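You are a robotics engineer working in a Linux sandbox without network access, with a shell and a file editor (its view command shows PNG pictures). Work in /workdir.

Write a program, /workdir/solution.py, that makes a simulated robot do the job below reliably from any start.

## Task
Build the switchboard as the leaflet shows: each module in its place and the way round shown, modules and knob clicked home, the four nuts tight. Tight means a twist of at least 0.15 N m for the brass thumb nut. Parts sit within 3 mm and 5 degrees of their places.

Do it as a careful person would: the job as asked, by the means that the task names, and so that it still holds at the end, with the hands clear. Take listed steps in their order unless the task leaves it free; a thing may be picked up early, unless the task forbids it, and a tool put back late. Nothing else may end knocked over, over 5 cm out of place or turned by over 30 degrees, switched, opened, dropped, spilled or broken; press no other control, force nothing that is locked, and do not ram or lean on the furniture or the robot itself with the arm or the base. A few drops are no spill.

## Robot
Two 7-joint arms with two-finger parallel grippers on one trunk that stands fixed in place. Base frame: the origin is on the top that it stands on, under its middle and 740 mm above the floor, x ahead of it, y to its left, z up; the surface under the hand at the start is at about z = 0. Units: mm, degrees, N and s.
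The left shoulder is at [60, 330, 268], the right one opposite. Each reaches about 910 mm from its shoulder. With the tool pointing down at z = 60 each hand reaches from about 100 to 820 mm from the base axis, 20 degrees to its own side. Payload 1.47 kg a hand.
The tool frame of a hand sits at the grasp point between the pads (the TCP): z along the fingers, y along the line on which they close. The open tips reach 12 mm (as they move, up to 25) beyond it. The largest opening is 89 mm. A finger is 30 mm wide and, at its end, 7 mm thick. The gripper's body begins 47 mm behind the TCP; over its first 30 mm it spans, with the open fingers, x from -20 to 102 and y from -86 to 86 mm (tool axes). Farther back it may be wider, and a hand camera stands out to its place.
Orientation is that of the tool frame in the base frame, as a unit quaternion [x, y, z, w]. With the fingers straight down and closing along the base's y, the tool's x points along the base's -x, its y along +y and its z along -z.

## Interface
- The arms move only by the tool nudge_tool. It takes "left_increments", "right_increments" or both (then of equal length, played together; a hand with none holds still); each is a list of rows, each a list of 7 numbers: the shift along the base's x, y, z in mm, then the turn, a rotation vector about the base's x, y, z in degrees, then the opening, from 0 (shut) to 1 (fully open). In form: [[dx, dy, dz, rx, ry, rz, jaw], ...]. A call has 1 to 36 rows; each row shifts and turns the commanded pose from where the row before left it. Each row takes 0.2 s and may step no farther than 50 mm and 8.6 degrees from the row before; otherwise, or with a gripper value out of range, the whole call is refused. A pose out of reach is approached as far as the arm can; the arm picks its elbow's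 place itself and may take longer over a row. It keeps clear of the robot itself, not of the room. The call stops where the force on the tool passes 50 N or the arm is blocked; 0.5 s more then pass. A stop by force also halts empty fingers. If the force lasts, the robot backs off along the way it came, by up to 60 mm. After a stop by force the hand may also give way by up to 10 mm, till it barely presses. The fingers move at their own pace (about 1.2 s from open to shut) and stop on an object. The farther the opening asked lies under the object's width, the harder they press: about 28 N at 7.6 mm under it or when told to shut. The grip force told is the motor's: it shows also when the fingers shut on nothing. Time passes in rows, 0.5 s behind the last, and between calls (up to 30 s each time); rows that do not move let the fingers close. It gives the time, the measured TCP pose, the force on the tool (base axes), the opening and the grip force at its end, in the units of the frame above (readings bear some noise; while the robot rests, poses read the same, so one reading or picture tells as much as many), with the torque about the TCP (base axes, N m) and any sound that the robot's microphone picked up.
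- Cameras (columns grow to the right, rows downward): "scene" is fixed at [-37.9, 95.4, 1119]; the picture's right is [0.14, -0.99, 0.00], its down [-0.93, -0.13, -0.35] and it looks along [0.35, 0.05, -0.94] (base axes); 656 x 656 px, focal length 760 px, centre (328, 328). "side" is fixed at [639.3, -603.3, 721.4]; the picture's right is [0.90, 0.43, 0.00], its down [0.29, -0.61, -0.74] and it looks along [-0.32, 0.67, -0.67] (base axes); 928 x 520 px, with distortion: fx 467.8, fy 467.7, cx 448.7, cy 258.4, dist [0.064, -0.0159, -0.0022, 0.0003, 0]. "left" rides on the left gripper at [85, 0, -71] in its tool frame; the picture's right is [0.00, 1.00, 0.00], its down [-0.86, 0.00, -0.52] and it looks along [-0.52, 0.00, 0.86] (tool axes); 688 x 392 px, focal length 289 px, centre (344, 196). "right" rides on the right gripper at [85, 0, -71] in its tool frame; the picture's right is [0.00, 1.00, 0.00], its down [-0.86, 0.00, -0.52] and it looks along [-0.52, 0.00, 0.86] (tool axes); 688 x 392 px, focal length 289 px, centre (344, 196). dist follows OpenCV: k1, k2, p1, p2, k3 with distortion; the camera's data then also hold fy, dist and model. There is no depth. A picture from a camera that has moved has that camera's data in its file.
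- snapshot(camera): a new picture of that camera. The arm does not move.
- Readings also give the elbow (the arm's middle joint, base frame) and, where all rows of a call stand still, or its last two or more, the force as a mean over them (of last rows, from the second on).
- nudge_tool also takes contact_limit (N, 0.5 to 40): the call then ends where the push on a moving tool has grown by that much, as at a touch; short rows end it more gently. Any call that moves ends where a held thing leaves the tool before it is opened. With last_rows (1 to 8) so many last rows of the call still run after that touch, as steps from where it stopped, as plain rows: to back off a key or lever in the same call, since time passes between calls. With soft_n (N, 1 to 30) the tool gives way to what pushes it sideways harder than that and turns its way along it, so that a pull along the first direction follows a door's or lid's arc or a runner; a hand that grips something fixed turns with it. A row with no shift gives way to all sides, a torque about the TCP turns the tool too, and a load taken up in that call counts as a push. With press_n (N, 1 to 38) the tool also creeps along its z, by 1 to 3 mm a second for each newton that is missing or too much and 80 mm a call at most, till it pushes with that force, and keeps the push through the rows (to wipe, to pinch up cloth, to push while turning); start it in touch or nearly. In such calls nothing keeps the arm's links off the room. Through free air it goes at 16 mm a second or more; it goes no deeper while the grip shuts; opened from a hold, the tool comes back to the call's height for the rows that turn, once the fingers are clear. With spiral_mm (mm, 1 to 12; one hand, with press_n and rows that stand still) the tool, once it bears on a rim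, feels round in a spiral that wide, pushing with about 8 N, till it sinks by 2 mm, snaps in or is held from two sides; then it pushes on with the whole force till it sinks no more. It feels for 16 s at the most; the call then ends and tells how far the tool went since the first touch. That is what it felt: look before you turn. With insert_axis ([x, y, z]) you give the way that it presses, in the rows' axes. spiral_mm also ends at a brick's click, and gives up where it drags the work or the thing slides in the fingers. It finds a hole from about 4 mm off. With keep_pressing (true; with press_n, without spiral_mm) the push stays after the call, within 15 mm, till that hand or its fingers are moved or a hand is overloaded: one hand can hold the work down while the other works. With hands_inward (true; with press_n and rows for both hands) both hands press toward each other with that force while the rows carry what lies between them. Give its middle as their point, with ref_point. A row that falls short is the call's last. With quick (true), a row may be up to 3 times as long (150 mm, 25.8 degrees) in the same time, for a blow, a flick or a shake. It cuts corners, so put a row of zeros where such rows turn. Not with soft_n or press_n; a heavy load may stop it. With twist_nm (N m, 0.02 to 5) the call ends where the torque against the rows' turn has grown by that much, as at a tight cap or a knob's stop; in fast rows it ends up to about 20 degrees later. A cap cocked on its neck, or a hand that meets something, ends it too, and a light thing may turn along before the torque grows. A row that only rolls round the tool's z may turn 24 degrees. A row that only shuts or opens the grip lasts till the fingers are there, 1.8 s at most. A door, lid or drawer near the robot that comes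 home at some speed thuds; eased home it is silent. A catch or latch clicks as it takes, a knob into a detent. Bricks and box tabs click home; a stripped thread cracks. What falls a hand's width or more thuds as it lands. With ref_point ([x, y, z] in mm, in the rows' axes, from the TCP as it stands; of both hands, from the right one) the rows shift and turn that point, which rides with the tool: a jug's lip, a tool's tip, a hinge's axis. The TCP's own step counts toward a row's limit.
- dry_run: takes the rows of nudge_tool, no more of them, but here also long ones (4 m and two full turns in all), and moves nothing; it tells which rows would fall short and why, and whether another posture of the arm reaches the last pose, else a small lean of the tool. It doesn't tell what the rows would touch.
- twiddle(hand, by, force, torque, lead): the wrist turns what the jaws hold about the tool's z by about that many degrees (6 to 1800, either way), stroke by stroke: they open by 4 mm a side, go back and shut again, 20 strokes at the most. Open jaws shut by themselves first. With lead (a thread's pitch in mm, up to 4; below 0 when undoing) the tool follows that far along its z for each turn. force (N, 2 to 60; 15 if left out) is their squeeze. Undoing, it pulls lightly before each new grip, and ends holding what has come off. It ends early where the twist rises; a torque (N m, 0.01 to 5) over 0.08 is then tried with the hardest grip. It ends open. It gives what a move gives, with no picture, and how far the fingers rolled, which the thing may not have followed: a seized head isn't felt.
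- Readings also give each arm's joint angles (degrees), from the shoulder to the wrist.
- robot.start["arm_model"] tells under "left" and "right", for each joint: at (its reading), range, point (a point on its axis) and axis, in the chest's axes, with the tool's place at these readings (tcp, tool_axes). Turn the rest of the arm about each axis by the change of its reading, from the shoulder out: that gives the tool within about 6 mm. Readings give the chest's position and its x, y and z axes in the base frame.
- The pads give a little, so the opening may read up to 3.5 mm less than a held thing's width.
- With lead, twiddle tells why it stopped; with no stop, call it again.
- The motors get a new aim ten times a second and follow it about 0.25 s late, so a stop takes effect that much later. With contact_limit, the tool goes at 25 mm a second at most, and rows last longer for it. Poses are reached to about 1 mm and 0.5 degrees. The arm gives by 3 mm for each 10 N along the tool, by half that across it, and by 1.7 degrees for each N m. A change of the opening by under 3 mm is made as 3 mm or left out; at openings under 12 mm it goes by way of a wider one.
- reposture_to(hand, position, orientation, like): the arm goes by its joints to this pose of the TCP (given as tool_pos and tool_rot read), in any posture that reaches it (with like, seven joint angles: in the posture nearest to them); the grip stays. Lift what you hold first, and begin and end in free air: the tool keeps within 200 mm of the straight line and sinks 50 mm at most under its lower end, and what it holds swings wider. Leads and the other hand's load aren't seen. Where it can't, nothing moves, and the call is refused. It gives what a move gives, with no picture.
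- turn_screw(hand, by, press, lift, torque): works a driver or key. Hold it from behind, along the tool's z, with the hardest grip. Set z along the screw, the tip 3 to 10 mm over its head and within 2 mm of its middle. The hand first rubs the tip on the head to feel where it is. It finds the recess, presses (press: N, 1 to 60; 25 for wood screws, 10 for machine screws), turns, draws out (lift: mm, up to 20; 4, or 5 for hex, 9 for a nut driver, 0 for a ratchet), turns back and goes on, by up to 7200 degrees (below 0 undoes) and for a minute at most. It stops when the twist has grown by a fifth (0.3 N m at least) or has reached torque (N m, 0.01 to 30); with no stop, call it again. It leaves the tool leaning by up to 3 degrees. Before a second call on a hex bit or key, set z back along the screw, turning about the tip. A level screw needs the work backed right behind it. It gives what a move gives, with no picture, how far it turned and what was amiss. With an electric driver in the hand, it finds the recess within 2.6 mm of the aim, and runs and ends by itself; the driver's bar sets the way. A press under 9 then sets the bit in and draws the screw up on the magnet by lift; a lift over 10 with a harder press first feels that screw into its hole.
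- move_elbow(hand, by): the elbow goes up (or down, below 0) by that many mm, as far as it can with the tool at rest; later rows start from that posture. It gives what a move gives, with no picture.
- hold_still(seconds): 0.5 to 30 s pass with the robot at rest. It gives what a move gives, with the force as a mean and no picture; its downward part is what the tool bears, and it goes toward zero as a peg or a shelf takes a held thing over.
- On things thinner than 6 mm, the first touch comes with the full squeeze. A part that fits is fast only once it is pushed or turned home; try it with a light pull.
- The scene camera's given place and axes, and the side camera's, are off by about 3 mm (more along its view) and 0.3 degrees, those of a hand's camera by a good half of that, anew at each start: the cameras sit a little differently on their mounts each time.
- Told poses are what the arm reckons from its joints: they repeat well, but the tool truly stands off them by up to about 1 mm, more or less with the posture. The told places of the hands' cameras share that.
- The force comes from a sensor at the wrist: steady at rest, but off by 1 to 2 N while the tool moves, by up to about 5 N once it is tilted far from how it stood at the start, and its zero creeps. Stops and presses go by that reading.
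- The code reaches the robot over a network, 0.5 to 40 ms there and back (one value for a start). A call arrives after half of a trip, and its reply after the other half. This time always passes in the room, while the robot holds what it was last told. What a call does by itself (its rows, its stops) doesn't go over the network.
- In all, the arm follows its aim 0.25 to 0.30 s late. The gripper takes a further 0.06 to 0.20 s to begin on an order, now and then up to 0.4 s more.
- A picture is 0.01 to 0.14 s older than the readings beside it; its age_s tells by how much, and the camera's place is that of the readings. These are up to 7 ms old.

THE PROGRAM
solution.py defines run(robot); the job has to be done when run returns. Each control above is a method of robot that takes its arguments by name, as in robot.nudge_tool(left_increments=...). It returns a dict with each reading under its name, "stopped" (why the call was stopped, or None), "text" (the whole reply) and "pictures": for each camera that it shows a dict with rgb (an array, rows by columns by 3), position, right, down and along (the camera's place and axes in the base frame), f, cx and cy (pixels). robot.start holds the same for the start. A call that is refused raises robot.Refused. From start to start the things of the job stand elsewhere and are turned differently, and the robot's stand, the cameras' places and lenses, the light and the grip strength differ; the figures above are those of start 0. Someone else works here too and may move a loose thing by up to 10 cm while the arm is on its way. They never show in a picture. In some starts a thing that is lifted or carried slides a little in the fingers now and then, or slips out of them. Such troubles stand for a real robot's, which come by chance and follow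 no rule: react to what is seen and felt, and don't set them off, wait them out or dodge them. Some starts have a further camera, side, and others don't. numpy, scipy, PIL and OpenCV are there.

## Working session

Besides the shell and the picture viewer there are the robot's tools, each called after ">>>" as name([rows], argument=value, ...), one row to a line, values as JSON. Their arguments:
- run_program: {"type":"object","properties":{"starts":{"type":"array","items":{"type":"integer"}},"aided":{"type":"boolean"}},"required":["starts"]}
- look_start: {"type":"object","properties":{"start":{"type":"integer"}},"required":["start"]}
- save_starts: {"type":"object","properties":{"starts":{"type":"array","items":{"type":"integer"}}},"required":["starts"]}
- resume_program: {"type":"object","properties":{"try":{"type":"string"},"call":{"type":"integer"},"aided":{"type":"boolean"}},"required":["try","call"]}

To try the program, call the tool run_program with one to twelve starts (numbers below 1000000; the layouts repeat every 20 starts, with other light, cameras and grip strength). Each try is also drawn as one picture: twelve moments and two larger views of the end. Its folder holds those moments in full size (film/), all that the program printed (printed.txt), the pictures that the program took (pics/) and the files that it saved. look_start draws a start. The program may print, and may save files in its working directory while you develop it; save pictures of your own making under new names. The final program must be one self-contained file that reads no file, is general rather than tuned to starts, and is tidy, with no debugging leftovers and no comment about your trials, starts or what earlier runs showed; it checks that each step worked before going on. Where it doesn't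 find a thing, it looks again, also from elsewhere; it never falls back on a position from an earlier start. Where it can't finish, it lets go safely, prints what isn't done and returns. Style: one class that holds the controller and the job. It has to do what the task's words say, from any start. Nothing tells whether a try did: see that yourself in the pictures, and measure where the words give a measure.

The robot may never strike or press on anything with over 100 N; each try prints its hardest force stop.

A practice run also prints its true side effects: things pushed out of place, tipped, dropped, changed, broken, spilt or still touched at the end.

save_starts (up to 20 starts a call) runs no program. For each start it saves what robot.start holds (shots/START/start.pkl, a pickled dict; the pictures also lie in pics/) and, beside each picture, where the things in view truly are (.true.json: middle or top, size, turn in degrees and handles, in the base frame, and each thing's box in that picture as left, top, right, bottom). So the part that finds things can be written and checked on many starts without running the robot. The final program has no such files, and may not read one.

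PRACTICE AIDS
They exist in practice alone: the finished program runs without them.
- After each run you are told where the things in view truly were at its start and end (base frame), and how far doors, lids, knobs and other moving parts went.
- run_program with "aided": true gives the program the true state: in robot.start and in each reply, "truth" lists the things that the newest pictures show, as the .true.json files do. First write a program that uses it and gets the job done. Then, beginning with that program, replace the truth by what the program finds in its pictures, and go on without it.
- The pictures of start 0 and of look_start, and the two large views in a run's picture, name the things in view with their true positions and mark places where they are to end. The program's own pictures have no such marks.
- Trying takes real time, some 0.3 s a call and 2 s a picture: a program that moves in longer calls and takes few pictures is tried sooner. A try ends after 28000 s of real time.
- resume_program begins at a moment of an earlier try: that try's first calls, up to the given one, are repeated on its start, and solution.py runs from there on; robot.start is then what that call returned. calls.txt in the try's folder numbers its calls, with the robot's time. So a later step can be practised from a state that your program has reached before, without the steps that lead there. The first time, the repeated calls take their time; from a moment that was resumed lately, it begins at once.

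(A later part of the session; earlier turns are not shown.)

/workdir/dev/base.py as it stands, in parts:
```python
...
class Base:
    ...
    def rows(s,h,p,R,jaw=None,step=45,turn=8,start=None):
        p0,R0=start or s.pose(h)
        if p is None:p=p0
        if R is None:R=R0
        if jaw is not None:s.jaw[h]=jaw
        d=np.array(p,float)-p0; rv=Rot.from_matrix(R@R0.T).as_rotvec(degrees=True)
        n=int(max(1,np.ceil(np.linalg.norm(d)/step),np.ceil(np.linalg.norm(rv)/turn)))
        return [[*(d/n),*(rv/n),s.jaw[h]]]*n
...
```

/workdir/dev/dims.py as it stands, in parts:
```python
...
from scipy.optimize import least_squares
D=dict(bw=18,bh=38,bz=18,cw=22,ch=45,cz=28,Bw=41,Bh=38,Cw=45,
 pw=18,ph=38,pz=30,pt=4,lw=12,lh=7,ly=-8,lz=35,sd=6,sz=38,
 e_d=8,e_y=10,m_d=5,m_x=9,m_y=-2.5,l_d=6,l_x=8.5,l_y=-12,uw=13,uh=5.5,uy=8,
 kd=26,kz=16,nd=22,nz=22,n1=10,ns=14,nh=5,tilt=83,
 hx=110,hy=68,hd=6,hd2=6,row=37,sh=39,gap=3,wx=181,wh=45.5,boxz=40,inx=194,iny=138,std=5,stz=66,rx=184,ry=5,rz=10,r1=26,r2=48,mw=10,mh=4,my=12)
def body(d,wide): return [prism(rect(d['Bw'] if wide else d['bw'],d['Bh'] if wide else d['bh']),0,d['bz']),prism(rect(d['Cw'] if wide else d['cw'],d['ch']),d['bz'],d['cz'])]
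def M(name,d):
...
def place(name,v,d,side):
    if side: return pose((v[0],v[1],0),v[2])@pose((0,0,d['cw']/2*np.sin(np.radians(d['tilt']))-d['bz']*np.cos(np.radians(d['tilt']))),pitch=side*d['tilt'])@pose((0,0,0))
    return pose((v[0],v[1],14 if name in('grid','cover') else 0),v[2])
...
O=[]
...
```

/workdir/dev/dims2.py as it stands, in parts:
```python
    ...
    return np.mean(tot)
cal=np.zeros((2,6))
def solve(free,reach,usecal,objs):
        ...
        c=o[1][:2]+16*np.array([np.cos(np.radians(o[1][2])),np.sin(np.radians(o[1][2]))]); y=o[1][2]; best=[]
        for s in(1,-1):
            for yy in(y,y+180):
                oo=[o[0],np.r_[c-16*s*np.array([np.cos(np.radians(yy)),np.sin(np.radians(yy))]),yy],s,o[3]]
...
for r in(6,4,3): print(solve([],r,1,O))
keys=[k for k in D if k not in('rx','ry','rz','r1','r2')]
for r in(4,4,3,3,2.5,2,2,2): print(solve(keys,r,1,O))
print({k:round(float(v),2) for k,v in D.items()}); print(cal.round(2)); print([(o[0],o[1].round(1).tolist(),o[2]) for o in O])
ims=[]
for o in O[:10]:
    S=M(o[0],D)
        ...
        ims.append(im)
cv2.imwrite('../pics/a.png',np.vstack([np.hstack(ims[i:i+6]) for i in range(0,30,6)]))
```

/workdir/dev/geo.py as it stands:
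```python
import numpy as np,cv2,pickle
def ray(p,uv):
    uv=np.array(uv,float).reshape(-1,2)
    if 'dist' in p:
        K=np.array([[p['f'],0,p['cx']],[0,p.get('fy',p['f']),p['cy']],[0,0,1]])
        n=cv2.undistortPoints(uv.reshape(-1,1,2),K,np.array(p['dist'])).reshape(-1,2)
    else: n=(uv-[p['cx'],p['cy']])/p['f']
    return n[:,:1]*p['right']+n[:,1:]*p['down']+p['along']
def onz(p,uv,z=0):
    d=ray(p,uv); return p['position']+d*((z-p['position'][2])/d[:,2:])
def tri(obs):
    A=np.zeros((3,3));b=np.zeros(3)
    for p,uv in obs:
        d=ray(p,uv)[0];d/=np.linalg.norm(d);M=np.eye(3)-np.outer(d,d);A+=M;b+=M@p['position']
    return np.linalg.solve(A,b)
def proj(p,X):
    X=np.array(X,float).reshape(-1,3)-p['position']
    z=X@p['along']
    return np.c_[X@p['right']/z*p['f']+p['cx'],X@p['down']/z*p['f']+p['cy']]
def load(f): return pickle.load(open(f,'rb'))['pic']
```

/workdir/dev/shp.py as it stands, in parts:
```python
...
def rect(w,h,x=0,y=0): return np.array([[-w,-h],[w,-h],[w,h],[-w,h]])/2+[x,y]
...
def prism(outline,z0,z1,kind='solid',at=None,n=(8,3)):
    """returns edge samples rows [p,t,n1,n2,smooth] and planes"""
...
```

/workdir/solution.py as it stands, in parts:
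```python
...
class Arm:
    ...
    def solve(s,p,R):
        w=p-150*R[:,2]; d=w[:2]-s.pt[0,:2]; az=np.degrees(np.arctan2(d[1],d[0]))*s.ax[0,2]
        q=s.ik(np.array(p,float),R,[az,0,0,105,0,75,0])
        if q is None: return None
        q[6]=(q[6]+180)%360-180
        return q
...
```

View /workdir/pics/a.png

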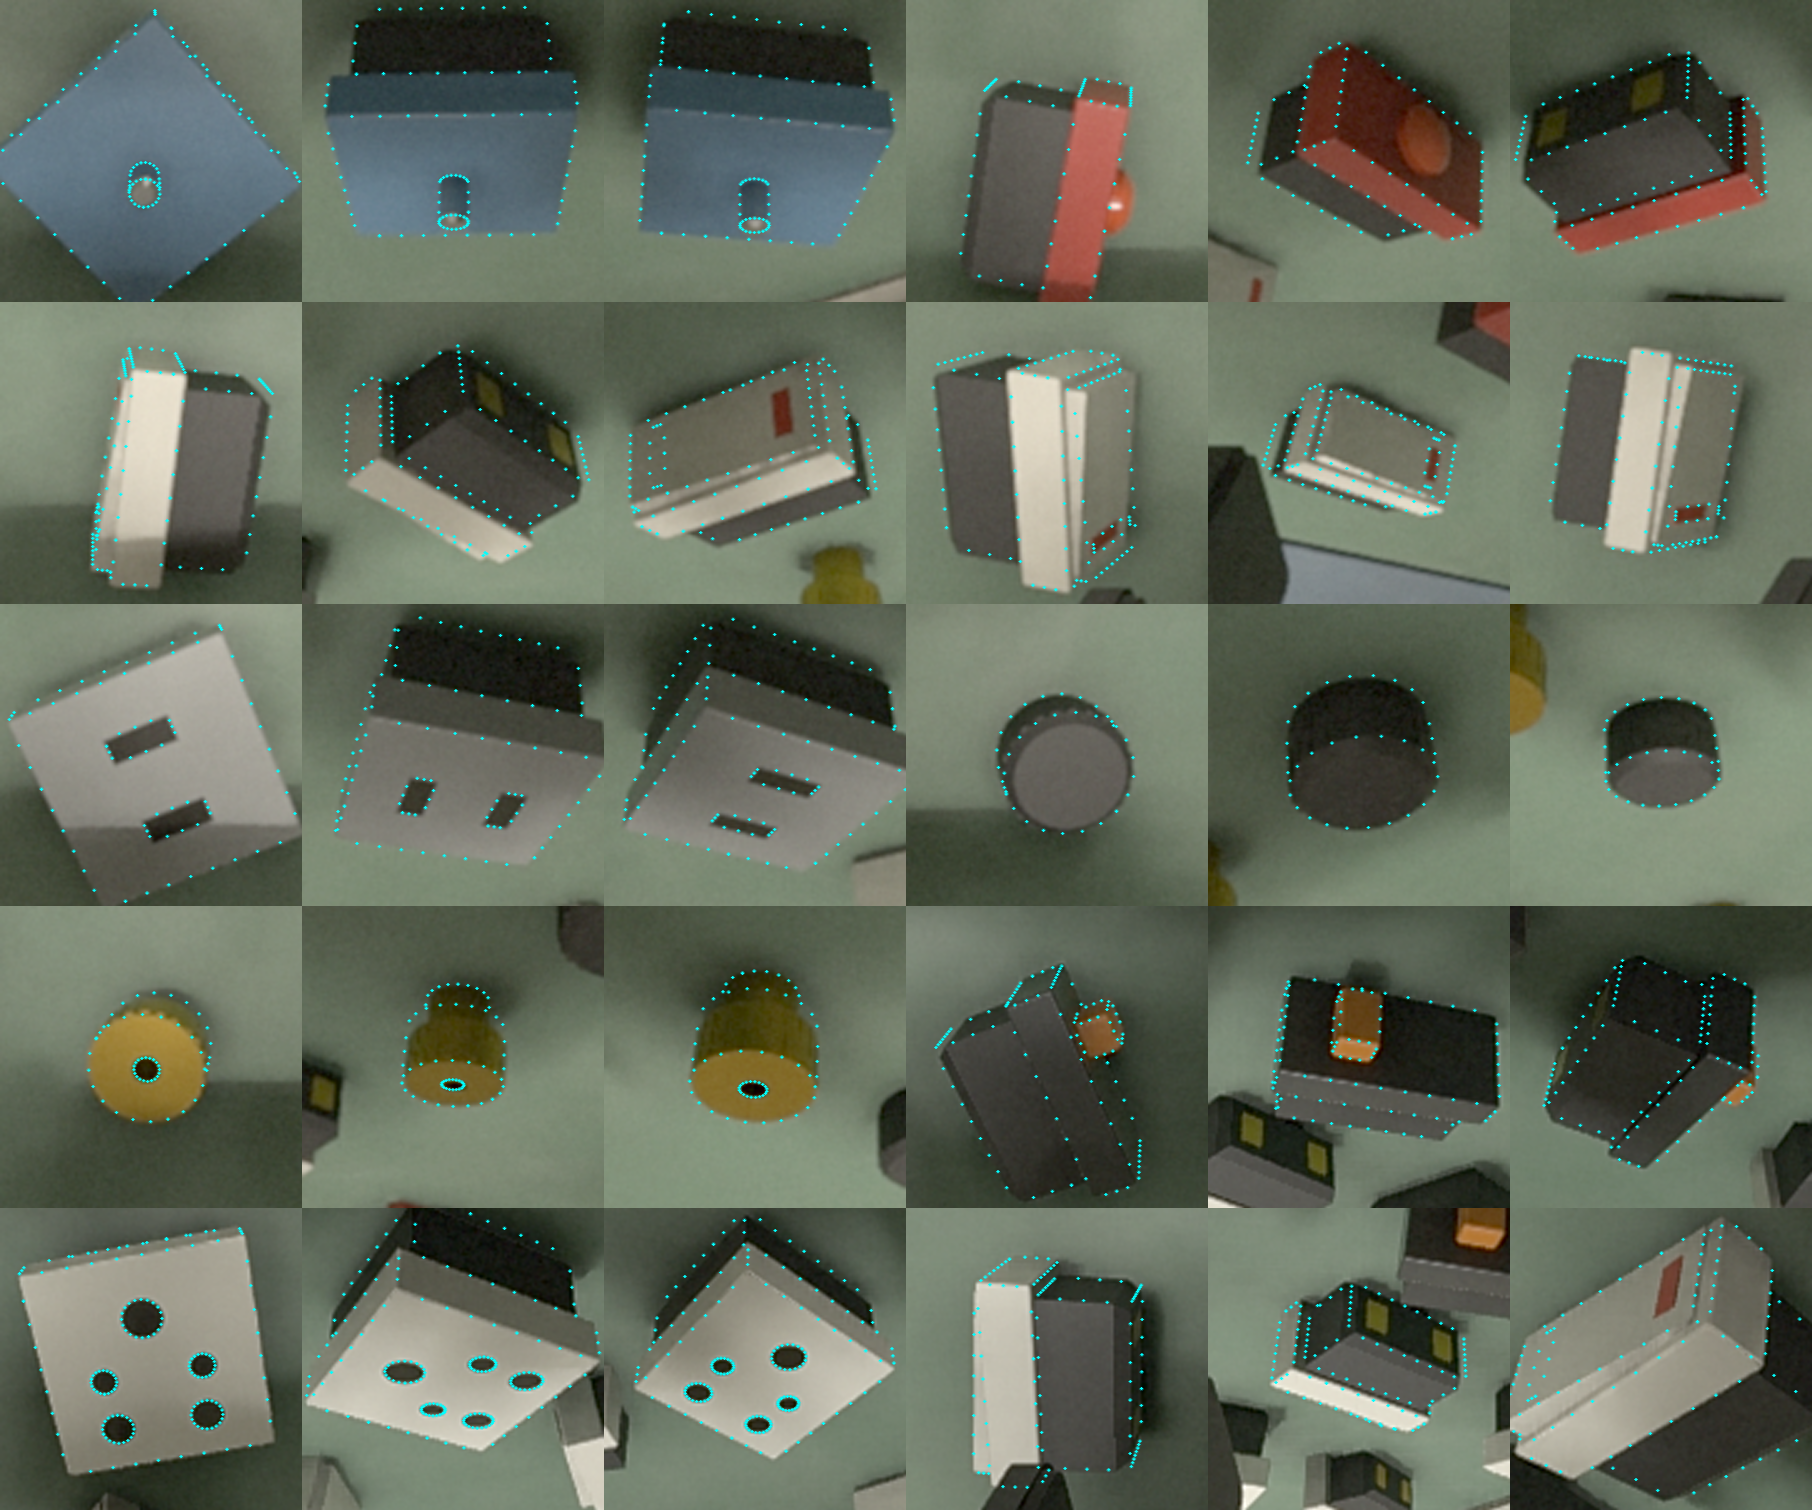

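```bash
cd /workdir/dev; python3 - <<'E'
s=open('shp.py').read()
s+='''
def frustum(w,h,c,z1):
    top=rect(w,h); bot=rect(w-2*c,h-2*c); rows=[]; up=np.array([0,0,1.]); N=[]
    for i in range(4):
        a,b=np.r_[bot[i],0],np.r_[bot[(i+1)%4],0]; t=(b-a)/np.linalg.norm(b-a); e=np.r_[top[i],z1]-a; n=np.cross(t,e); N.append(n/np.linalg.norm(n))
    for i in range(4):
        a,b=np.r_[bot[i],0],np.r_[bot[(i+1)%4],0]; t=(b-a)/np.linalg.norm(b-a); e=np.r_[top[i],z1]-a
        for f in (np.arange(8)+1)/9: rows.append([*(a+f*(b-a)),*t,*-up,*N[i],0])
        for f in (.3,.5,.7): rows.append([*(a+f*e),*(e/np.linalg.norm(e)),*N[i-1],*N[i],0])
    A=np.vstack([N,up,-up]); return np.array(rows),(A,np.r_[(np.array(N)[:,:2]*bot).sum(1),z1,0])
'''
open('shp.py','w').write(s)
s=open('dims.py').read()
s=s.replace("[prism(rect(d['Bw'] if wide else d['bw'],d['Bh'] if wide else d['bh']),0,d['bz']),","[frustum(d['Bw'] if wide else d['bw'],d['bh'],d['fc'],d['fz']),prism(rect(d['Bw'] if wide else d['bw'],d['bh']),d['fz'],d['bz']),")
s=s.replace("D=dict(bw=18,bh=38,","D=dict(fc=1.5,fz=3,bw=18.5,bh=38.6,").replace("ch=45","ch=44.6").replace("Cw=45","Cw=44.5").replace("ph=38","ph=40.4").replace("mw=10,mh=4,my=12","mw=11,mh=3.5,my=13.5").replace("m_x=9,","m_x=10.2,").replace("l_x=8.5,l_y=-12","l_x=9.5,l_y=-13.5").replace("uy=8","uy=9")
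open('dims.py','w').write(s)
s=open('dims2.py').read()
s=s.replace("for s in(1,-1):","for s in(-1,):").replace("for yy in(y,y+180):","for yy in(y,):").replace("'r1','r2')","'r1','r2','Bh','std','stz')").replace("cal=np.zeros((2,6))","cal=np.array([[.64,-1.14,-.55,0,.1,0],[1.67,-.7,-4.8,0,-.19,-.19]])").replace("(4,4,3,3,2.5,2,2,2)","(3,3,2.5,2,2,2,2)")
s=s.replace("for o in O[:10]:","for o in [O[i] for i in(1,2,5,6)]:").replace("range(0,30,6)","range(0,12,6)")
open('dims2.py','w').write(s)
E
python3 dims2.py | tail -5
python3 - <<'E'
from geo import *
S={i:pickle.load(open(f'../shots/{i}/start.pkl','rb'))['pictures'] for i in range(20)}
print('post bracket front',tri([(S[0]['scene'],(417,539)),(S[4]['scene'],(316,488)),(S[2]['scene'],(274,788-656)),(S[11]['scene'],(819-656,868-656))]))
print('post foot',onz(S[0]['scene'],[(368,598),(443,603)]),onz(S[4]['scene'],[(287,548),(356,542)]))
E
```

```text
0.2177684690487402
{'fc': 2.27, 'fz': 3.03, 'bw': 18.69, 'bh': 38.28, 'bz': 18.26, 'cw': 21.93, 'ch': 44.55, 'cz': 28.03, 'Bw': 41.03, 'Bh': 38.0, 'Cw': 44.36, 'pw': 18.22, 'ph': 40.33, 'pz': 30.56, 'pt': -3.99, 'lw': 11.34, 'lh': 7.66, 'ly': -8.96, 'lz': 35.2, 'sd': 5.79, 'sz': 36.92, 'e_d': 8.06, 'e_y': 9.43, 'm_d': 5.26, 'm_x': 10.18, 'm_y': -2.6, 'l_d': 6.62, 'l_x': 9.43, 'l_y': -13.63, 'uw': 13.24, 'uh': 5.35, 'uy': 9.2, 'kd': 26.18, 'kz': 14.16, 'nd': 22.34, 'nz': 21.92, 'n1': 11.19, 'ns': 14.85, 'nh': 4.93, 'tilt': 83.19, 'hx': 110.05, 'hy': 68.06, 'hd': 5.66, 'hd2': 5.15, 'row': 36.93, 'sh': 39.29, 'gap': 3.15, 'wx': 181.08, 'wh': 46.27, 'boxz': 40.13, 'inx': 194.41, 'iny': 138.58, 'std': 5.0, 'stz': 66.0, 'rx': 184.0, 'ry': 5.0, 'rz': 10.0, 'r1': 26.0, 'r2': 48.0, 'mw': 9.98, 'mh': 4.03, 'my': 14.48}
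[[ 0.53 -1.26 -0.68 -0.06  0.13 -0.01]
 [ 1.79 -0.62 -4.77 -0.02 -0.2  -0.19]]
[('fan', [589.8, -102.9, -49.0], 0), ('pilot', [533.9, -219.3, -99.5], -1), ('rock', [430.5, -105.2, 82.1], -1), ('rock', [534.6, -303.8, -98.0], -1), ('usb', [418.9, -214.4, 113.3], 0), ('knob', [449.5, -3.1, 7.4], 0), ('nut', [451.1, -58.5, -3.4], 0), ('trip', [438.7, 550.6, -66.5], -1), ('sock', [426.4, 402.3, 100.6], 0), ('rock', [438.6, 519.6, 83.9], -1), ('cover', [245.7, -84.2, -109.0], 0), ('grid', [283.7, 526.8, -95.4], 0), ('box', [269.0, 242.0, -86.3], 0)]
post bracket front [ 72.97421363   1.05016705 133.97872332]
post foot [[ -9.19749907  43.48069505   0.        ]
 [ -1.09967001 -60.07397004   0.        ]] [[  9.90031158  62.73209407   0.        ]
 [  6.42590625 -39.45930161   0.        ]]
```

View /workdir/pics/a.png

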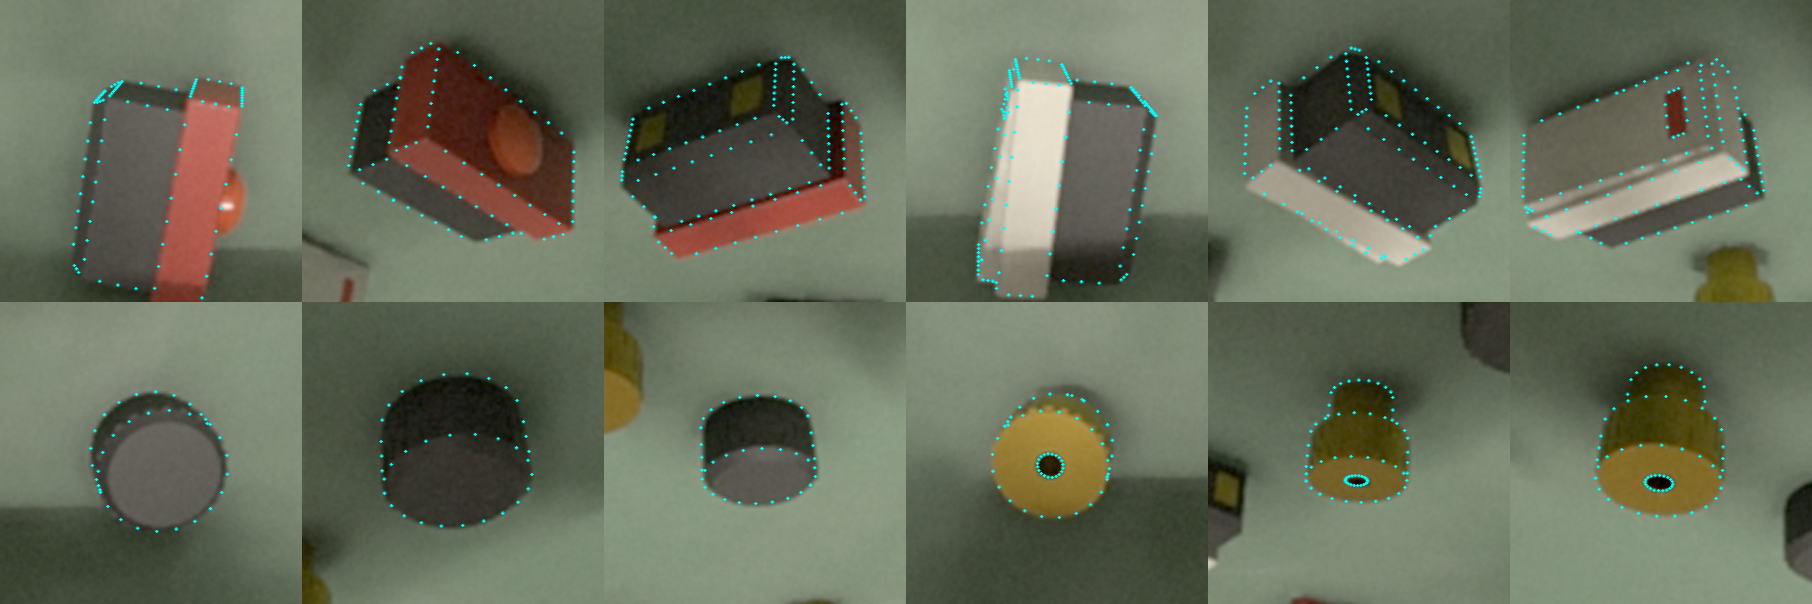

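```bash
cd /workdir
mkdir -p src; cat > src/a_head.py <<'E'
"""Builds the modular switchboard that the leaflet shows, with two arms and their hand cameras.

Lengths are mm, angles degrees, poses 4 x 4 matrices in the base frame. A part's own frame has its
origin under its middle, z out of its face and y toward the top of the leaflet's view from above.
"""
from functools import lru_cache
from itertools import product
from types import SimpleNamespace as Record

import cv2
import numpy as np
from scipy.spatial.transform import Rotation

HANDS = ("left", "right")
UP = np.array([0.0, 0.0, 1.0])
FULL_OPENING = 89.0
DOWNWARD = np.diag([-1.0, 1.0, -1.0, 1.0])
CAMERA_PLACE = np.array([85.0, 0.0, -71.0])
CAMERA_LEAN = 31.07

BOX_TOP, GRID_TOP, COVER_TOP, STUD_TOP, STRIP_TOP = 40.0, 46.0, 51.0, 66.0, 14.0
BODY_HEIGHT, CAP_TOP = 18.0, 28.0
STUDS = ((-110, 68), (110, -68), (110, 68), (-110, -68))
WIDE = ("charger", "fan", "socket")
NARROW = ("lamp", "breaker", "rocker")
ROUND = ("knob", "nut")
# The leaflet's steps 3 to 5: each module with the middle of its slot on the grid.
SLOTS = (("charger", 0, -37), ("fan", 0, 37), ("socket", -45, -37), ("socket", 45, -37),
         ("lamp", -56.25, 37), ("breaker", -78.75, 37),
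         ("rocker", -33.75, 37), ("rocker", 33.75, 37), ("rocker", 56.25, 37),
         ("rocker", 78.75, 37), ("rocker", -78.75, -37), ("rocker", 78.75, -37))
STOCK = {"charger": 1, "fan": 1, "socket": 2, "lamp": 1, "breaker": 1, "rocker": 6, "knob": 1, "nut": 4}


# ---------------------------------------------------------------- poses

def pose(place=(0, 0, 0), yaw=0.0, pitch=0.0, roll=0.0):
    (sy, sp, sr), (cy, cp, cr) = (f(np.radians([yaw, pitch, roll])) for f in (np.sin, np.cos))
    return np.array([[cy * cp, cy * sp * sr - sy * cr, cy * sp * cr + sy * sr, place[0]],
                     [sy * cp, sy * sp * sr + cy * cr, sy * sp * cr - cy * sr, place[1]],
                     [-sp, cp * sr, cp * cr, place[2]], [0, 0, 0, 1]])


def tool_pose(place, yaw=0.0, pitch=0.0, roll=0.0):
    """A hand's pose; with all angles zero it points down and its camera is toward the robot."""
    return pose(place, yaw, pitch, roll) @ DOWNWARD


def tool_numbers(tool):
    """The place, yaw, pitch and roll that give this pose in tool_pose."""
    m = tool @ DOWNWARD
    angles = np.arctan2(m[1, 0], m[0, 0]), -np.arcsin(np.clip(m[2, 0], -1, 1)), np.arctan2(m[2, 1], m[2, 2])
    return np.r_[tool[:3, 3], np.degrees(angles)]


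def inverse(frame):
    result = np.eye(4)
    result[:3, :3] = frame[:3, :3].T
    result[:3, 3] = -frame[:3, :3].T @ frame[:3, 3]
    return result


def apply(frame, points):
    return np.asarray(points, float) @ frame[:3, :3].T + frame[:3, 3]


def shifted(frame, by):
    result = frame.copy()
    result[:3, 3] += by
    return result


def small_move(step):
    """The pose made of a shift and a rotation vector."""
    result = pose(step[:3])
    result[:3, :3] = Rotation.from_rotvec(step[3:], degrees=True).as_matrix()
    return result


def difference(start, end):
    """The shift and rotation vector, in the base's axes, that lead from one pose to another."""
    turn = Rotation.from_matrix(end[:3, :3] @ start[:3, :3].T).as_rotvec(degrees=True)
    return np.r_[end[:3, 3] - start[:3, 3], turn]


def heading(vector):
    return np.degrees(np.arctan2(vector[1], vector[0]))


def wrap(angle):
    return (angle + 180) % 360 - 180


def norm(vectors):
    return np.linalg.norm(vectors, axis=-1)

E
cat > src/c_body.py <<'E'

# ---------------------------------------------------------------- the robot's body and obstacles

def tip_reach(opening):
    """How far the fingertips stand beyond the TCP."""
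    return float(np.interp(opening, (0, 12, 26, 34, 45, 55, 70, 89), (24.4, 24.9, 24.8, 24.3, 23.4, 22, 18.5, 12)))


def block(frame, size, rounding=0.0):
    """A box about the frame's origin, its upright edges rounded with this radius."""
    half = np.array(size, float) / 2
    return Record(frame=frame, back=inverse(frame), half=half, rounding=rounding, radius=norm(half))


def corners(solid):
    return apply(solid.frame, np.array(list(product((-1, 1), repeat=3))) * solid.half)


def surface_points(solid, spacing):
    axes = [np.linspace(-1, 1, int(np.ceil(2 * half / spacing)) + 1) for half in solid.half]
    cells = np.array(list(product(*axes)))
    return apply(solid.frame, cells[np.abs(cells).max(1) == 1] * solid.half)


def distance(solid, points):
    over = np.abs(apply(solid.back, points)) - solid.half + [solid.rounding, solid.rounding, 0]
    across = norm(over[:, :2].clip(0)) + over[:, :2].max(1).clip(None, 0) - solid.rounding
    over = np.c_[across, over[:, 2]]
    return norm(over.clip(0)) + over.max(1).clip(None, 0)


def clearance(points, solids, enough=40.0):
    """The least distance from the points to any of the solids, counted up to enough."""
    middle = (points.min(0) + points.max(0)) / 2
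    spread = norm(points - middle).max()
    near = [s for s in solids if norm(s.frame[:3, 3] - middle) < spread + s.radius + enough]
    return min([enough] + [distance(s, points).min() for s in near])


@lru_cache(None)
def finger_blocks(opening):
    """Tips, pads and links of both fingers, in the tool frame."""
    tip = tip_reach(opening)
    knuckle = np.array([np.interp(opening, (0, 45, 55, 89), values) for values in ((52, 70, 74, 85), (-36, -48, -52, -64))])
    root = np.array([opening / 2 + 13, tip - 44])
    along = knuckle - root
    blocks = []
    for side in (pose(), pose(yaw=180)):
        link = pose((0, *(root + knuckle) / 2), roll=heading(along)) @ pose((0, 0, -9))
        blocks += [block(side @ pose((0, opening / 2 + 3.5, tip - 5)), (30, 7, 10)),
                   block(side @ pose((0, opening / 2 + 6.5, tip - 30)), (30, 13, 42)),
                   block(side @ link, (26, norm(along), 18))]
    return blocks


@lru_cache(None)
def hand_points(opening):
    """Points all over the fingers, and over the gripper's body with its camera, in the tool frame."""
    fingers = finger_blocks(opening)
    body = [block(pose((3, 0, -66)), (46, 102, 42)), block(pose((0, 0, -120)), (70, 100, 66)),
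            block(pose((0, 0, -215)), (92, 92, 124)), block(pose((-43, 0, -96)), (26, 40, 36)),
            block(pose((88, 0, -80), pitch=-CAMERA_LEAN), (28, 34, 28)),
            block(pose((54, 0, -103), pitch=-CAMERA_LEAN), (56, 14, 10))]
    return (np.vstack([surface_points(b, 6) for b in fingers if b.half[0] == 15]),
            np.vstack([surface_points(b, 14) for b in body + [b for b in fingers if b.half[0] != 15]]))


def arm_model(start, hand):
    model = start["arm_model"][hand]
    chest = pose(start["chest position"])
    chest[:3, :3] = np.transpose(start["chest axes"])
    tool = pose(model["tcp"])
    tool[:3, :3] = Rotation.from_matrix(np.transpose(model["tool_axes"])).as_matrix()
    axes = np.array(model["axis"]) @ chest[:3, :3].T
    return Record(zero=np.array(model["at"]), limits=np.array(model["range"]), tool=chest @ tool,
                  points=apply(chest, model["point"]), axes=axes / norm(axes)[:, None], sense=np.sign(axes[0, 2]))


def forward(arm, joints):
    """The tool's pose at these joint angles, with a point on each joint's axis and the axes."""
    turns = Rotation.from_rotvec(arm.axes * np.radians(joints - arm.zero)[:, None]).as_matrix()
    frame, points, axes = np.eye(4), np.empty((7, 3)), np.empty((7, 3))
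    for i in range(7):
        points[i], axes[i] = apply(frame, arm.points[i]), frame[:3, :3] @ arm.axes[i]
        frame[:3, :3] = frame[:3, :3] @ turns[i]
        frame[:3, 3] = points[i] - frame[:3, :3] @ arm.points[i]
    return frame @ arm.tool, points, axes


def posture(arm, tool):
    """Joint angles that give this pose with the elbow straight up, or None if it is out of reach."""
    wrist = apply(tool, (0, 0, -247)) - arm.points[0]
    if norm(wrist) > 725:
        return None
    bearing = heading(wrist + [60, 0, 0])
    twist = wrap(tool_numbers(tool)[3] - bearing - 180)
    joints = np.array([arm.sense * bearing, 0, 0, 110, 0, 70, -arm.sense * twist])
    for _ in range(30):
        now, points, axes = forward(arm, joints)
        error = np.r_[difference(now, tool) * np.repeat([1 / 300, np.pi / 180], 3), -np.radians(joints[2])]
        if np.abs(error).max() < 1e-3:
            joints[6] = wrap(joints[6])
            return joints
        rates = np.vstack([np.cross(axes, now[:3, 3] - points).T / 300, axes.T, np.eye(7)[2]])
        step = np.degrees(np.linalg.solve(rates.T @ rates + 1e-4 * np.eye(7), rates.T @ error))
        joints += step * min(1, 25 / np.abs(step).max())
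    return None


def strain(joints):
    """How awkward a posture is: 0 if easy, about 1 at a joint's end, infinite out of reach."""
    if joints is None or joints[3] < 18 or joints[3] > 184 or joints[5] < -90 or abs(joints[4]) > 150:
        return np.inf
    excess = ((35 - joints[3]) / 20, (joints[3] - 166) / 14, (abs(joints[6]) - 145) / 35,
              (abs(joints[4]) - 50) / 70, (-joints[1] - 50) / 50)
    return float(np.sum(np.clip(excess, 0, None)))

E
cat > dev/e4.py <<'E'
import pickle
def run(robot):
    st=[robot.start]; arms={h:arm_model(robot.start,h) for h in HANDS}; out=[]
    def tool(h):
        T=pose(st[0][h+'_tool_pos']); T[:3,:3]=Rotation.from_quat(st[0][h+'_tool_rot']).as_matrix(); return T
    def go(h,T):
        arm=arms[h]; a,b=tool_numbers(tool(h)),tool_numbers(T)
        az=lambda k:heading(k[:2]-arm.points[0,:2])
        tw=-arm.sense*st[0][h+'_joint angles'][6]; a[3]=az(a)+180+tw+wrap(a[3]-az(a)-180-tw); b[3]=az(b)+180+wrap(b[3]-az(b)-180)
        n=int(max(1,np.ceil(norm(b[:3]-a[:3])/45),np.ceil(norm(b[3:]-a[3:])/8)))
        P=[tool_pose(k[:3],*k[3:]) for k in np.linspace(a,b,n+1)]
        rows=[[*map(float,difference(p,q)),1.0] for p,q in zip(P,P[1:])]
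        for i in range(0,n,36): st[0]=robot.nudge_tool(**{h+'_increments':rows[i:i+36]})
        q=posture(arm,T); e=difference(tool(h),T)
        print(h,T[:3,3].round(),'err',e.round(1),'j',np.round(st[0][h+'_joint angles']),None if q is None else q.round(),st[0]['stopped'] or '')
    def snap(h,tag):
        p=robot.snapshot(camera=h)['pictures'][h]; out.append(dict(pic=p,hand=h,tool=tool(h),tag=tag))
    tr={}
    for t in robot.start['truth']: tr.setdefault(t['name'],[]).append(t)
    yc=(tr['module grid'][0]['centre'][1]+tr['cover plate'][0]['centre'][1])/2
    for h,s in(('left',1),('right',-1)):
        o='right' if s>0 else 'left'; y=yc-s*420; dy=y+s*330
        go(o,tool_pose((60+np.sqrt(max(330**2-dy**2,150**2)),y,300),180+heading((250,dy))))
        for x,y in((480,yc+s*400),(480,yc+s*60),(290,yc-s*20),(300,yc+s*380)):
            R=tool_pose((0,0,0),180,CAMERA_LEAN); go(h,shifted(R,np.array([x,y,300])-apply(R,CAMERA_PLACE))); snap(h,'survey')
        c=tr['module grid' if s>0 else 'cover plate'][0]['centre']; az=heading(np.array(c[:2])-arms[h].points[0,:2])
        for tw in(-110,0,110):
            go(h,tool_pose((c[0],c[1],170),az+180+tw)); snap(h,'cal')
        small=[t for t in robot.start['truth'] if t['size'][0]<50 and (t['centre'][1]-yc)*s>0 and t['centre'][0]<530]
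        small.sort(key=lambda t:t['name'].startswith('rocker'))
        for t in small[:4]:
            if t['tilt']: G=tool_pose((*t['centre'][:2],15),t['yaw'],-23)@pose((0,0,-85))
            else: G=tool_pose((*t['centre'][:2],115),t['yaw']+90*np.random.randint(4))
            if strain(posture(arms[h],G))>.8: continue
            go(h,shifted(G,[0,0,30])); go(h,G); snap(h,'hover')
        go(h,shifted(tool(h),[-50,0,100]))
    pickle.dump(dict(views=out,truth=robot.start['truth'],start={h:robot.start['pictures'][h] for h in HANDS}),open('data.pkl','wb'))
E
cat src/a_head.py src/c_body.py dev/e4.py > solution.py
```

```text
(no output)
```

>>> run_program(starts=[21,24], aided=true)

```text
start 21: the program ran to its end; ended at 87 s after 53 calls; force stops 0; side effects: none; picture: runs/006_start21/film.png
truly, at the start (base frame, mm): wooden back box middle [263.0, 217.0, 33.0], turned -6.0 degrees; module grid middle [246.0, 484.0, 17.0], turned -101.0 degrees; cover plate middle [282.0, -107.0, 17.0], turned -76.0 degrees; rocker switch module middle [450.0, 287.0, 11.0], turned -73.0 degrees; five-pin socket module middle [486.0, 429.0, 14.0], turned -134.0 degrees; trip breaker module middle [501.0, 559.0, 11.0], turned 57.0 degrees; rocker switch module middle [420.0, 688.0, 11.0], turned 115.0 degrees; five-pin socket module middle [314.0, 750.0, 14.0], turned 133.0 degrees; rocker switch module middle [421.0, 599.0, 11.0], turned 159.0 degrees; rocker switch module middle [488.0, 214.0, 11.0], turned 169.0 degrees; fan regulator module middle [500.0, 21.0, 19.0], turned -71.0 degrees; pilot lamp module middle [497.0, 133.0, 11.0], turned 8.0 degrees; rocker switch module middle [547.0, -157.0, 11.0], turned -104.0 degrees; charging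 socket module middle [450.0, -202.0, 14.0], turned 164.0 degrees; rocker switch module middle [581.0, -15.0, 11.0], turned 42.0 degrees; regulator knob middle [473.0, 348.0, 8.0], turned 117.0 degrees
truly, at the end (base frame, mm): wooden back box middle [263.0, 217.0, 33.0], turned -6.0 degrees; module grid middle [246.0, 484.0, 17.0], turned -101.0 degrees; cover plate middle [282.0, -107.0, 17.0], turned -76.0 degrees; rocker switch module middle [450.0, 287.0, 11.0], turned -73.0 degrees; five-pin socket module middle [486.0, 429.0, 14.0], turned -134.0 degrees; trip breaker module middle [501.0, 559.0, 11.0], turned 57.0 degrees; rocker switch module middle [420.0, 688.0, 11.0], turned 115.0 degrees; five-pin socket module middle [314.0, 750.0, 14.0], turned 133.0 degrees; rocker switch module middle [421.0, 599.0, 11.0], turned 159.0 degrees; rocker switch module middle [488.0, 214.0, 11.0], turned 169.0 degrees; fan regulator module middle [500.0, 21.0, 19.0], turned -71.0 degrees; pilot lamp module middle [497.0, 133.0, 11.0], turned 8.0 degrees; rocker switch module middle [547.0, -157.0, 11.0], turned -104.0 degrees; charging socket module middle [450.0, -202.0, 14.0], turned 164.0 degrees; rocker switch module middle [581.0, -15.0, 11.0], turned 42.0 degrees; regulator knob middle [473.0, 348.0, 8.0], turned 117.0 degrees
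 0.1] j [  97.  -83.  -73.  129.  -74.   98. -104.] [  -2.   -4.    0.  136.   -0.   48. -155.] 
left [473. 348. 115.] err [ 0.1  0.8  0.2 -0.1 -0.2  0. ] j [  97.  -84.  -77.  131.  -77.   96. -104.] [  -2.   -1.    0.  138.   -0.   43. -155.] 
left [423. 347. 215.] err [ 0.1 -0.4  0.4 -0.1  0.3  0. ] j [  92.  -81.  -60.  132.  -62.  104. -102.] [  -3.  -19.   -0.  139.   -0.   61. -156.] 
left [237. 608. 300.] err [-1.1  0.8 -0.6  0.   0.5 -0.4] j [ 24. -63. -49. 128. -43.  99.  36.] [-58. -29.  -0. 132.  -0.  77.  -9.] 
right [ 444. -212.  195.] err [ 0.4  0.7  0.3 -0.1  0.   0.1] j [  6. -28.  14. 161. -12.  18.  31.] [ 18. -27.   0. 160. -28.  20.  42.] 
right [444. 128. 195.] err [-0.9 -0.7 -0.1  0.3  0.3  0.3] j [ 11.  26.  54. 106. -60.  57.  94.] [ 57.  16.  -0. 109. -39.  44.  83.] 
right [254. 208. 195.] err [-0.4  0.4  0.  -0.3 -0.1 -0.3] j [ 34.  28.  56. 103. -59.  72. 112.] [ 80.  18.   0. 105. -37.  58. 100.] 
right [ 264. -192.  195.] err [ 0.7  0.   1.3 -0.2  0.  -0.1] j [ 41. -76.  16. 180.  -8.  55.  51.] [ 54. -73.   0. 178. -29.  59.  66.] 
right [ 282. -107.  170.] err [-0.5 -0.6 -0.8  0.3 -0.6 -0.2] j [ 20. -29.  24. 151.  14.  57.  98.] [ 45. -27.   0. 152.   0.  54. 110.] 
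right [ 282. -107.  170.] err [ 0.4 -0.2  0.6 -0.2 -0.3  0.1] j [ 40. -27.   5. 152.   3.  54.  -3.] [ 45. -27.   0. 152.   0.  54.  -0.] 
right [ 282. -107.  170.] err [ 0.  -0.2  0.6 -0.  -0.1 -0.2] j [  60.  -27.  -15.  152.   -8.   55. -103.] [  45.  -27.    0.  152.    0.   54. -110.] 
right [500.  21. 145.] err [ 0.   0.1  0.6  0.2 -0.1  0.1] j [ 54.  23. -18. 101.   8.  57.  14.] [ 39.  22.   0. 102.   0.  56.  20.] 
right [500.  21. 115.] err [-0.5  0.  -0.4 -0.1  0.3  0.2] j [ 53.  25. -17. 104.   9.  52.  14.] [ 39.  25.   0. 104.   0.  52.  20.] 
right [464. 128. 123.] err [ 2.5 -0.5 -0.3  0.2  0.4 -0. ] j [  49.   24.    4.  109.  -33.   35. -111.] [  52.   24.    0.  109.  -29.   34. -114.] 
right [464. 128.  93.] err [-1.   0.1  0.  -0.1  0.1  0. ] j [  49.   27.    3.  109.  -34.   31. -109.] [  52.   27.    0.  109.  -32.   31. -111.] 
right [ 450. -202.  145.] err [ 0.6 -0.7 -0.3  0.   0.2  0.1] j [ 36.  -5. -18. 137.  -2.  48.  36.] [ 18.  -5.  -0. 137.   0.  48.  34.] 
right [ 450. -202.  115.] err [-0.7  0.8  0.2  0.1 -0.1 -0. ] j [ 36.  -1. -18. 139.  -1.  43.  34.] [ 18.  -1.   0. 139.   0.  42.  34.] 
right [ 401. -203.  215.] err [ 0.9  0.1 -0.2 -0.1  0.2 -0.1] j [ 41. -21. -18. 139.  -8.  61.  43.] [ 20. -20.   0. 139.  -0.  61.  36.]

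start 24: the program ran to its end; ended at 76 s after 53 calls; force stops 0; side effects: none; picture: runs/006_start24/film.png
truly, at the start (base frame, mm): wooden back box middle [246.0, -66.0, 33.0], turned 79.0 degrees; module grid middle [283.0, 216.0, 17.0], turned -91.0 degrees; cover plate middle [253.0, -430.0, 17.0], turned -85.0 degrees; rocker switch module middle [489.0, 292.0, 11.0], turned 167.0 degrees; five-pin socket module middle [461.0, -123.0, 14.0], turned 125.0 degrees; trip breaker module middle [440.0, 400.0, 11.0], turned -70.0 degrees; rocker switch module middle [502.0, 173.0, 11.0], turned 117.0 degrees; five-pin socket module middle [633.0, 212.0, 14.0], turned 57.0 degrees; rocker switch module middle [440.0, 145.0, 11.0], turned 13.0 degrees; rocker switch module middle [492.0, -226.0, 11.0], turned -113.0 degrees; fan regulator module middle [416.0, -262.0, 19.0], turned -110.0 degrees; pilot lamp module middle [402.0, -354.0, 11.0], turned -176.0 degrees; rocker switch module middle [434.0, -600.0, 11.0], turned 66.0 degrees; charging socket module middle [395.0, -470.0, 14.0], turned -116.0 degrees; rocker switch module middle [474.0, -417.0, 11.0], turned -84.0 degrees; regulator knob middle [460.0, 52.0, 8.0], turned -178.0 degrees
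truly, at the end (base frame, mm): wooden back box middle [246.0, -66.0, 33.0], turned 79.0 degrees; module grid middle [283.0, 216.0, 17.0], turned -91.0 degrees; cover plate middle [253.0, -430.0, 17.0], turned -85.0 degrees; rocker switch module middle [489.0, 292.0, 11.0], turned 167.0 degrees; five-pin socket module middle [461.0, -123.0, 14.0], turned 125.0 degrees; trip breaker module middle [440.0, 400.0, 11.0], turned -70.0 degrees; rocker switch module middle [502.0, 173.0, 11.0], turned 117.0 degrees; five-pin socket module middle [633.0, 212.0, 14.0], turned 57.0 degrees; rocker switch module middle [440.0, 145.0, 11.0], turned 13.0 degrees; rocker switch module middle [492.0, -226.0, 11.0], turned -113.0 degrees; fan regulator module middle [416.0, -262.0, 19.0], turned -110.0 degrees; pilot lamp module middle [402.0, -354.0, 11.0], turned -176.0 degrees; rocker switch module middle [434.0, -600.0, 11.0], turned 66.0 degrees; charging socket module middle [395.0, -470.0, 14.0], turned -116.0 degrees; rocker switch module middle [474.0, -417.0, 11.0], turned -84.0 degrees; regulator knob middle [460.0, 52.0, 8.0], turned -178.0 degrees
   0.1 -0.3 -0.3] j [ 15.  27.  16.  99. -20.  76. -24.] [ 28.  26.  -0.  99. -13.  75. -29.] 
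left [517. 143.  93.] err [-0.4 -0.2 -0.2 -0.   0.3  0.2] j [ 15.  29.  15. 101. -21.  72. -23.] [ 28.  28.  -0. 101. -14.  71. -28.] 
left [468. 144. 193.] err [ 0.7  0.  -0.1 -0.   0.2  0. ] j [ 15.  13.  18. 106. -16.  82. -25.] [ 31.  13.   0. 106. -12.  81. -28.] 
left [390. 313. 300.] err [ 0.1 -0.1  0.2  0.5  0.1  0.4] j [ -2. -29.   4. 132.   2.  77.  -3.] [  3. -29.   0. 132.   0.  77.  -1.] 
right [ 444. -507.  195.] err [ 0.1  0.1 -0.2  0.3 -0.2 -0.3] j [ -7. -23. -22. 155.  18.  20. -44.] [-27. -21.  -0. 154.  36.  23. -58.] 
right [ 444. -167.  195.] err [-0.4  0.5  0.  -0.5  0.3  0.3] j [-12. -29.  42. 157.  12.  18.  21.] [ 25. -22.   0. 155. -35.  22.  54.] 
right [254. -87. 195.] err [ 0.7  0.5 -0.3 -0.1  0.4  0.2] j [ 19. -61.  52. 164.  25.  46.  44.] [ 68. -41.  -0. 163. -38.  52.  90.] 
right [ 264. -487.  195.] err [ 4.400e+00 -2.099e+02 -1.000e+00  0.000e+00 -5.000e-01 -1.000e-01] j [  75. -116.  -23.  181.  -54.  104.   65.] [-57. -66.  -0. 176.  31.  57. -71.] 
right [ 253. -430.  170.] err [ 0.6  1.1  0.6 -0.2 -0.2 -0.2] j [ 30. -79. -48. 163. -46.  91. 155.] [-27. -53.  -0. 167.  -0.  66. 110.] 
right [ 253. -430.  170.] err [ 1.1 -0.3  0.5  0.   0.1 -0.1] j [ 47. -97. -52. 161. -55. 109.  58.] [-27. -53.  -0. 167.  -0.  66.   0.] 
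right [ 253. -430.  170.] err [-0.3 -0.5  0.7  0.2 -0.  -0. ] j [ 49. -99. -52. 160. -56. 111. -50.] [ -27.  -53.   -0.  167.   -0.   66. -110.] 
right [ 461. -123.  145.] err [ 1.   0.6 -0.6  0.3  0.1  0.3] j [127. -18. -97. 128. -23.  53. 100.] [ 27.   3.  -0. 128.   0.  49.  82.] 
right [ 461. -123.  115.] err [-0.6 -0.2  0.  -0.1 -0.2 -0.2] j [ 135.  -21. -105.  129.  -28.   49.  102.] [ 27.   6.  -0. 130.   0.  44.  82.] 
right [ 416. -262.  145.] err [ 0.6 -0.1 -0.8  0.2  0.3  0.2] j [ 70. -26. -58. 145. -28.  53. 144.] [ 11. -14.   0. 146.   0.  48. 121.] 
right [ 416. -262.  115.] err [ 0.1  0.1  0.6 -0.1 -0.1  0.2] j [ 74. -21. -64. 147. -27.  46. 142.] [ 11. -10.   0. 148.  -0.  42. 121.] 
right [ 435. -352.  123.] err [-1.1  0.3 -0.3  0.1 -0.1 -0.2] j [104. -49. -93. 120. -42.  89.  29.] [ -2.   8.   0. 123.  -2.  71.  -5.] 
right [ 435. -352.   93.] err [ 0.5  0.6  0.7 -0.1  0.2 -0.1] j [106. -51. -97. 122. -45.  86.  31.] [ -2.  11.   0. 125.  -3.  66.  -4.] 
right [ 385. -352.  192.] err [ 0.3 -0.3 -0.3 -0.   0.2 -0. ] j [ 89. -48. -75. 126. -36.  96.  30.] [ -2.  -7.   0. 129.  -2.  81.  -5.]
```

```bash
cd /workdir
python3 - <<'E'
s=open('/workdir/dev/e4.py').read()
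a=s.index("        arm=arms[h]; a,b"); b=s.index("    def snap")
s=s[:a]+"""        q=posture(arms[h],T)
        if q is None: return
        try: st[0]=robot.reposture_to(hand=h,position=T[:3,3].tolist(),orientation=Rotation.from_matrix(T[:3,:3]).as_quat().tolist(),like=q.tolist())
        except robot.Refused as e: log.append(f'REF {h} {T[:3,3].round()} {q.round()} {e}'); return
        log.append(f"{h} {T[:3,3].round()} {difference(tool(h),T).round(1)} {np.round(st[0][h+'_joint angles'])} {q.round()} {st[0]['stopped']}")
"""+s[b:]
s=s.replace("out=[]","out=[]; log=[]")+"    open('log.txt','w').write('\\n'.join(log))\n"
open('/workdir/dev/e4.py','w').write(s)
E
cat src/a_head.py src/c_body.py dev/e4.py > solution.py
```

```text
(no output)
```

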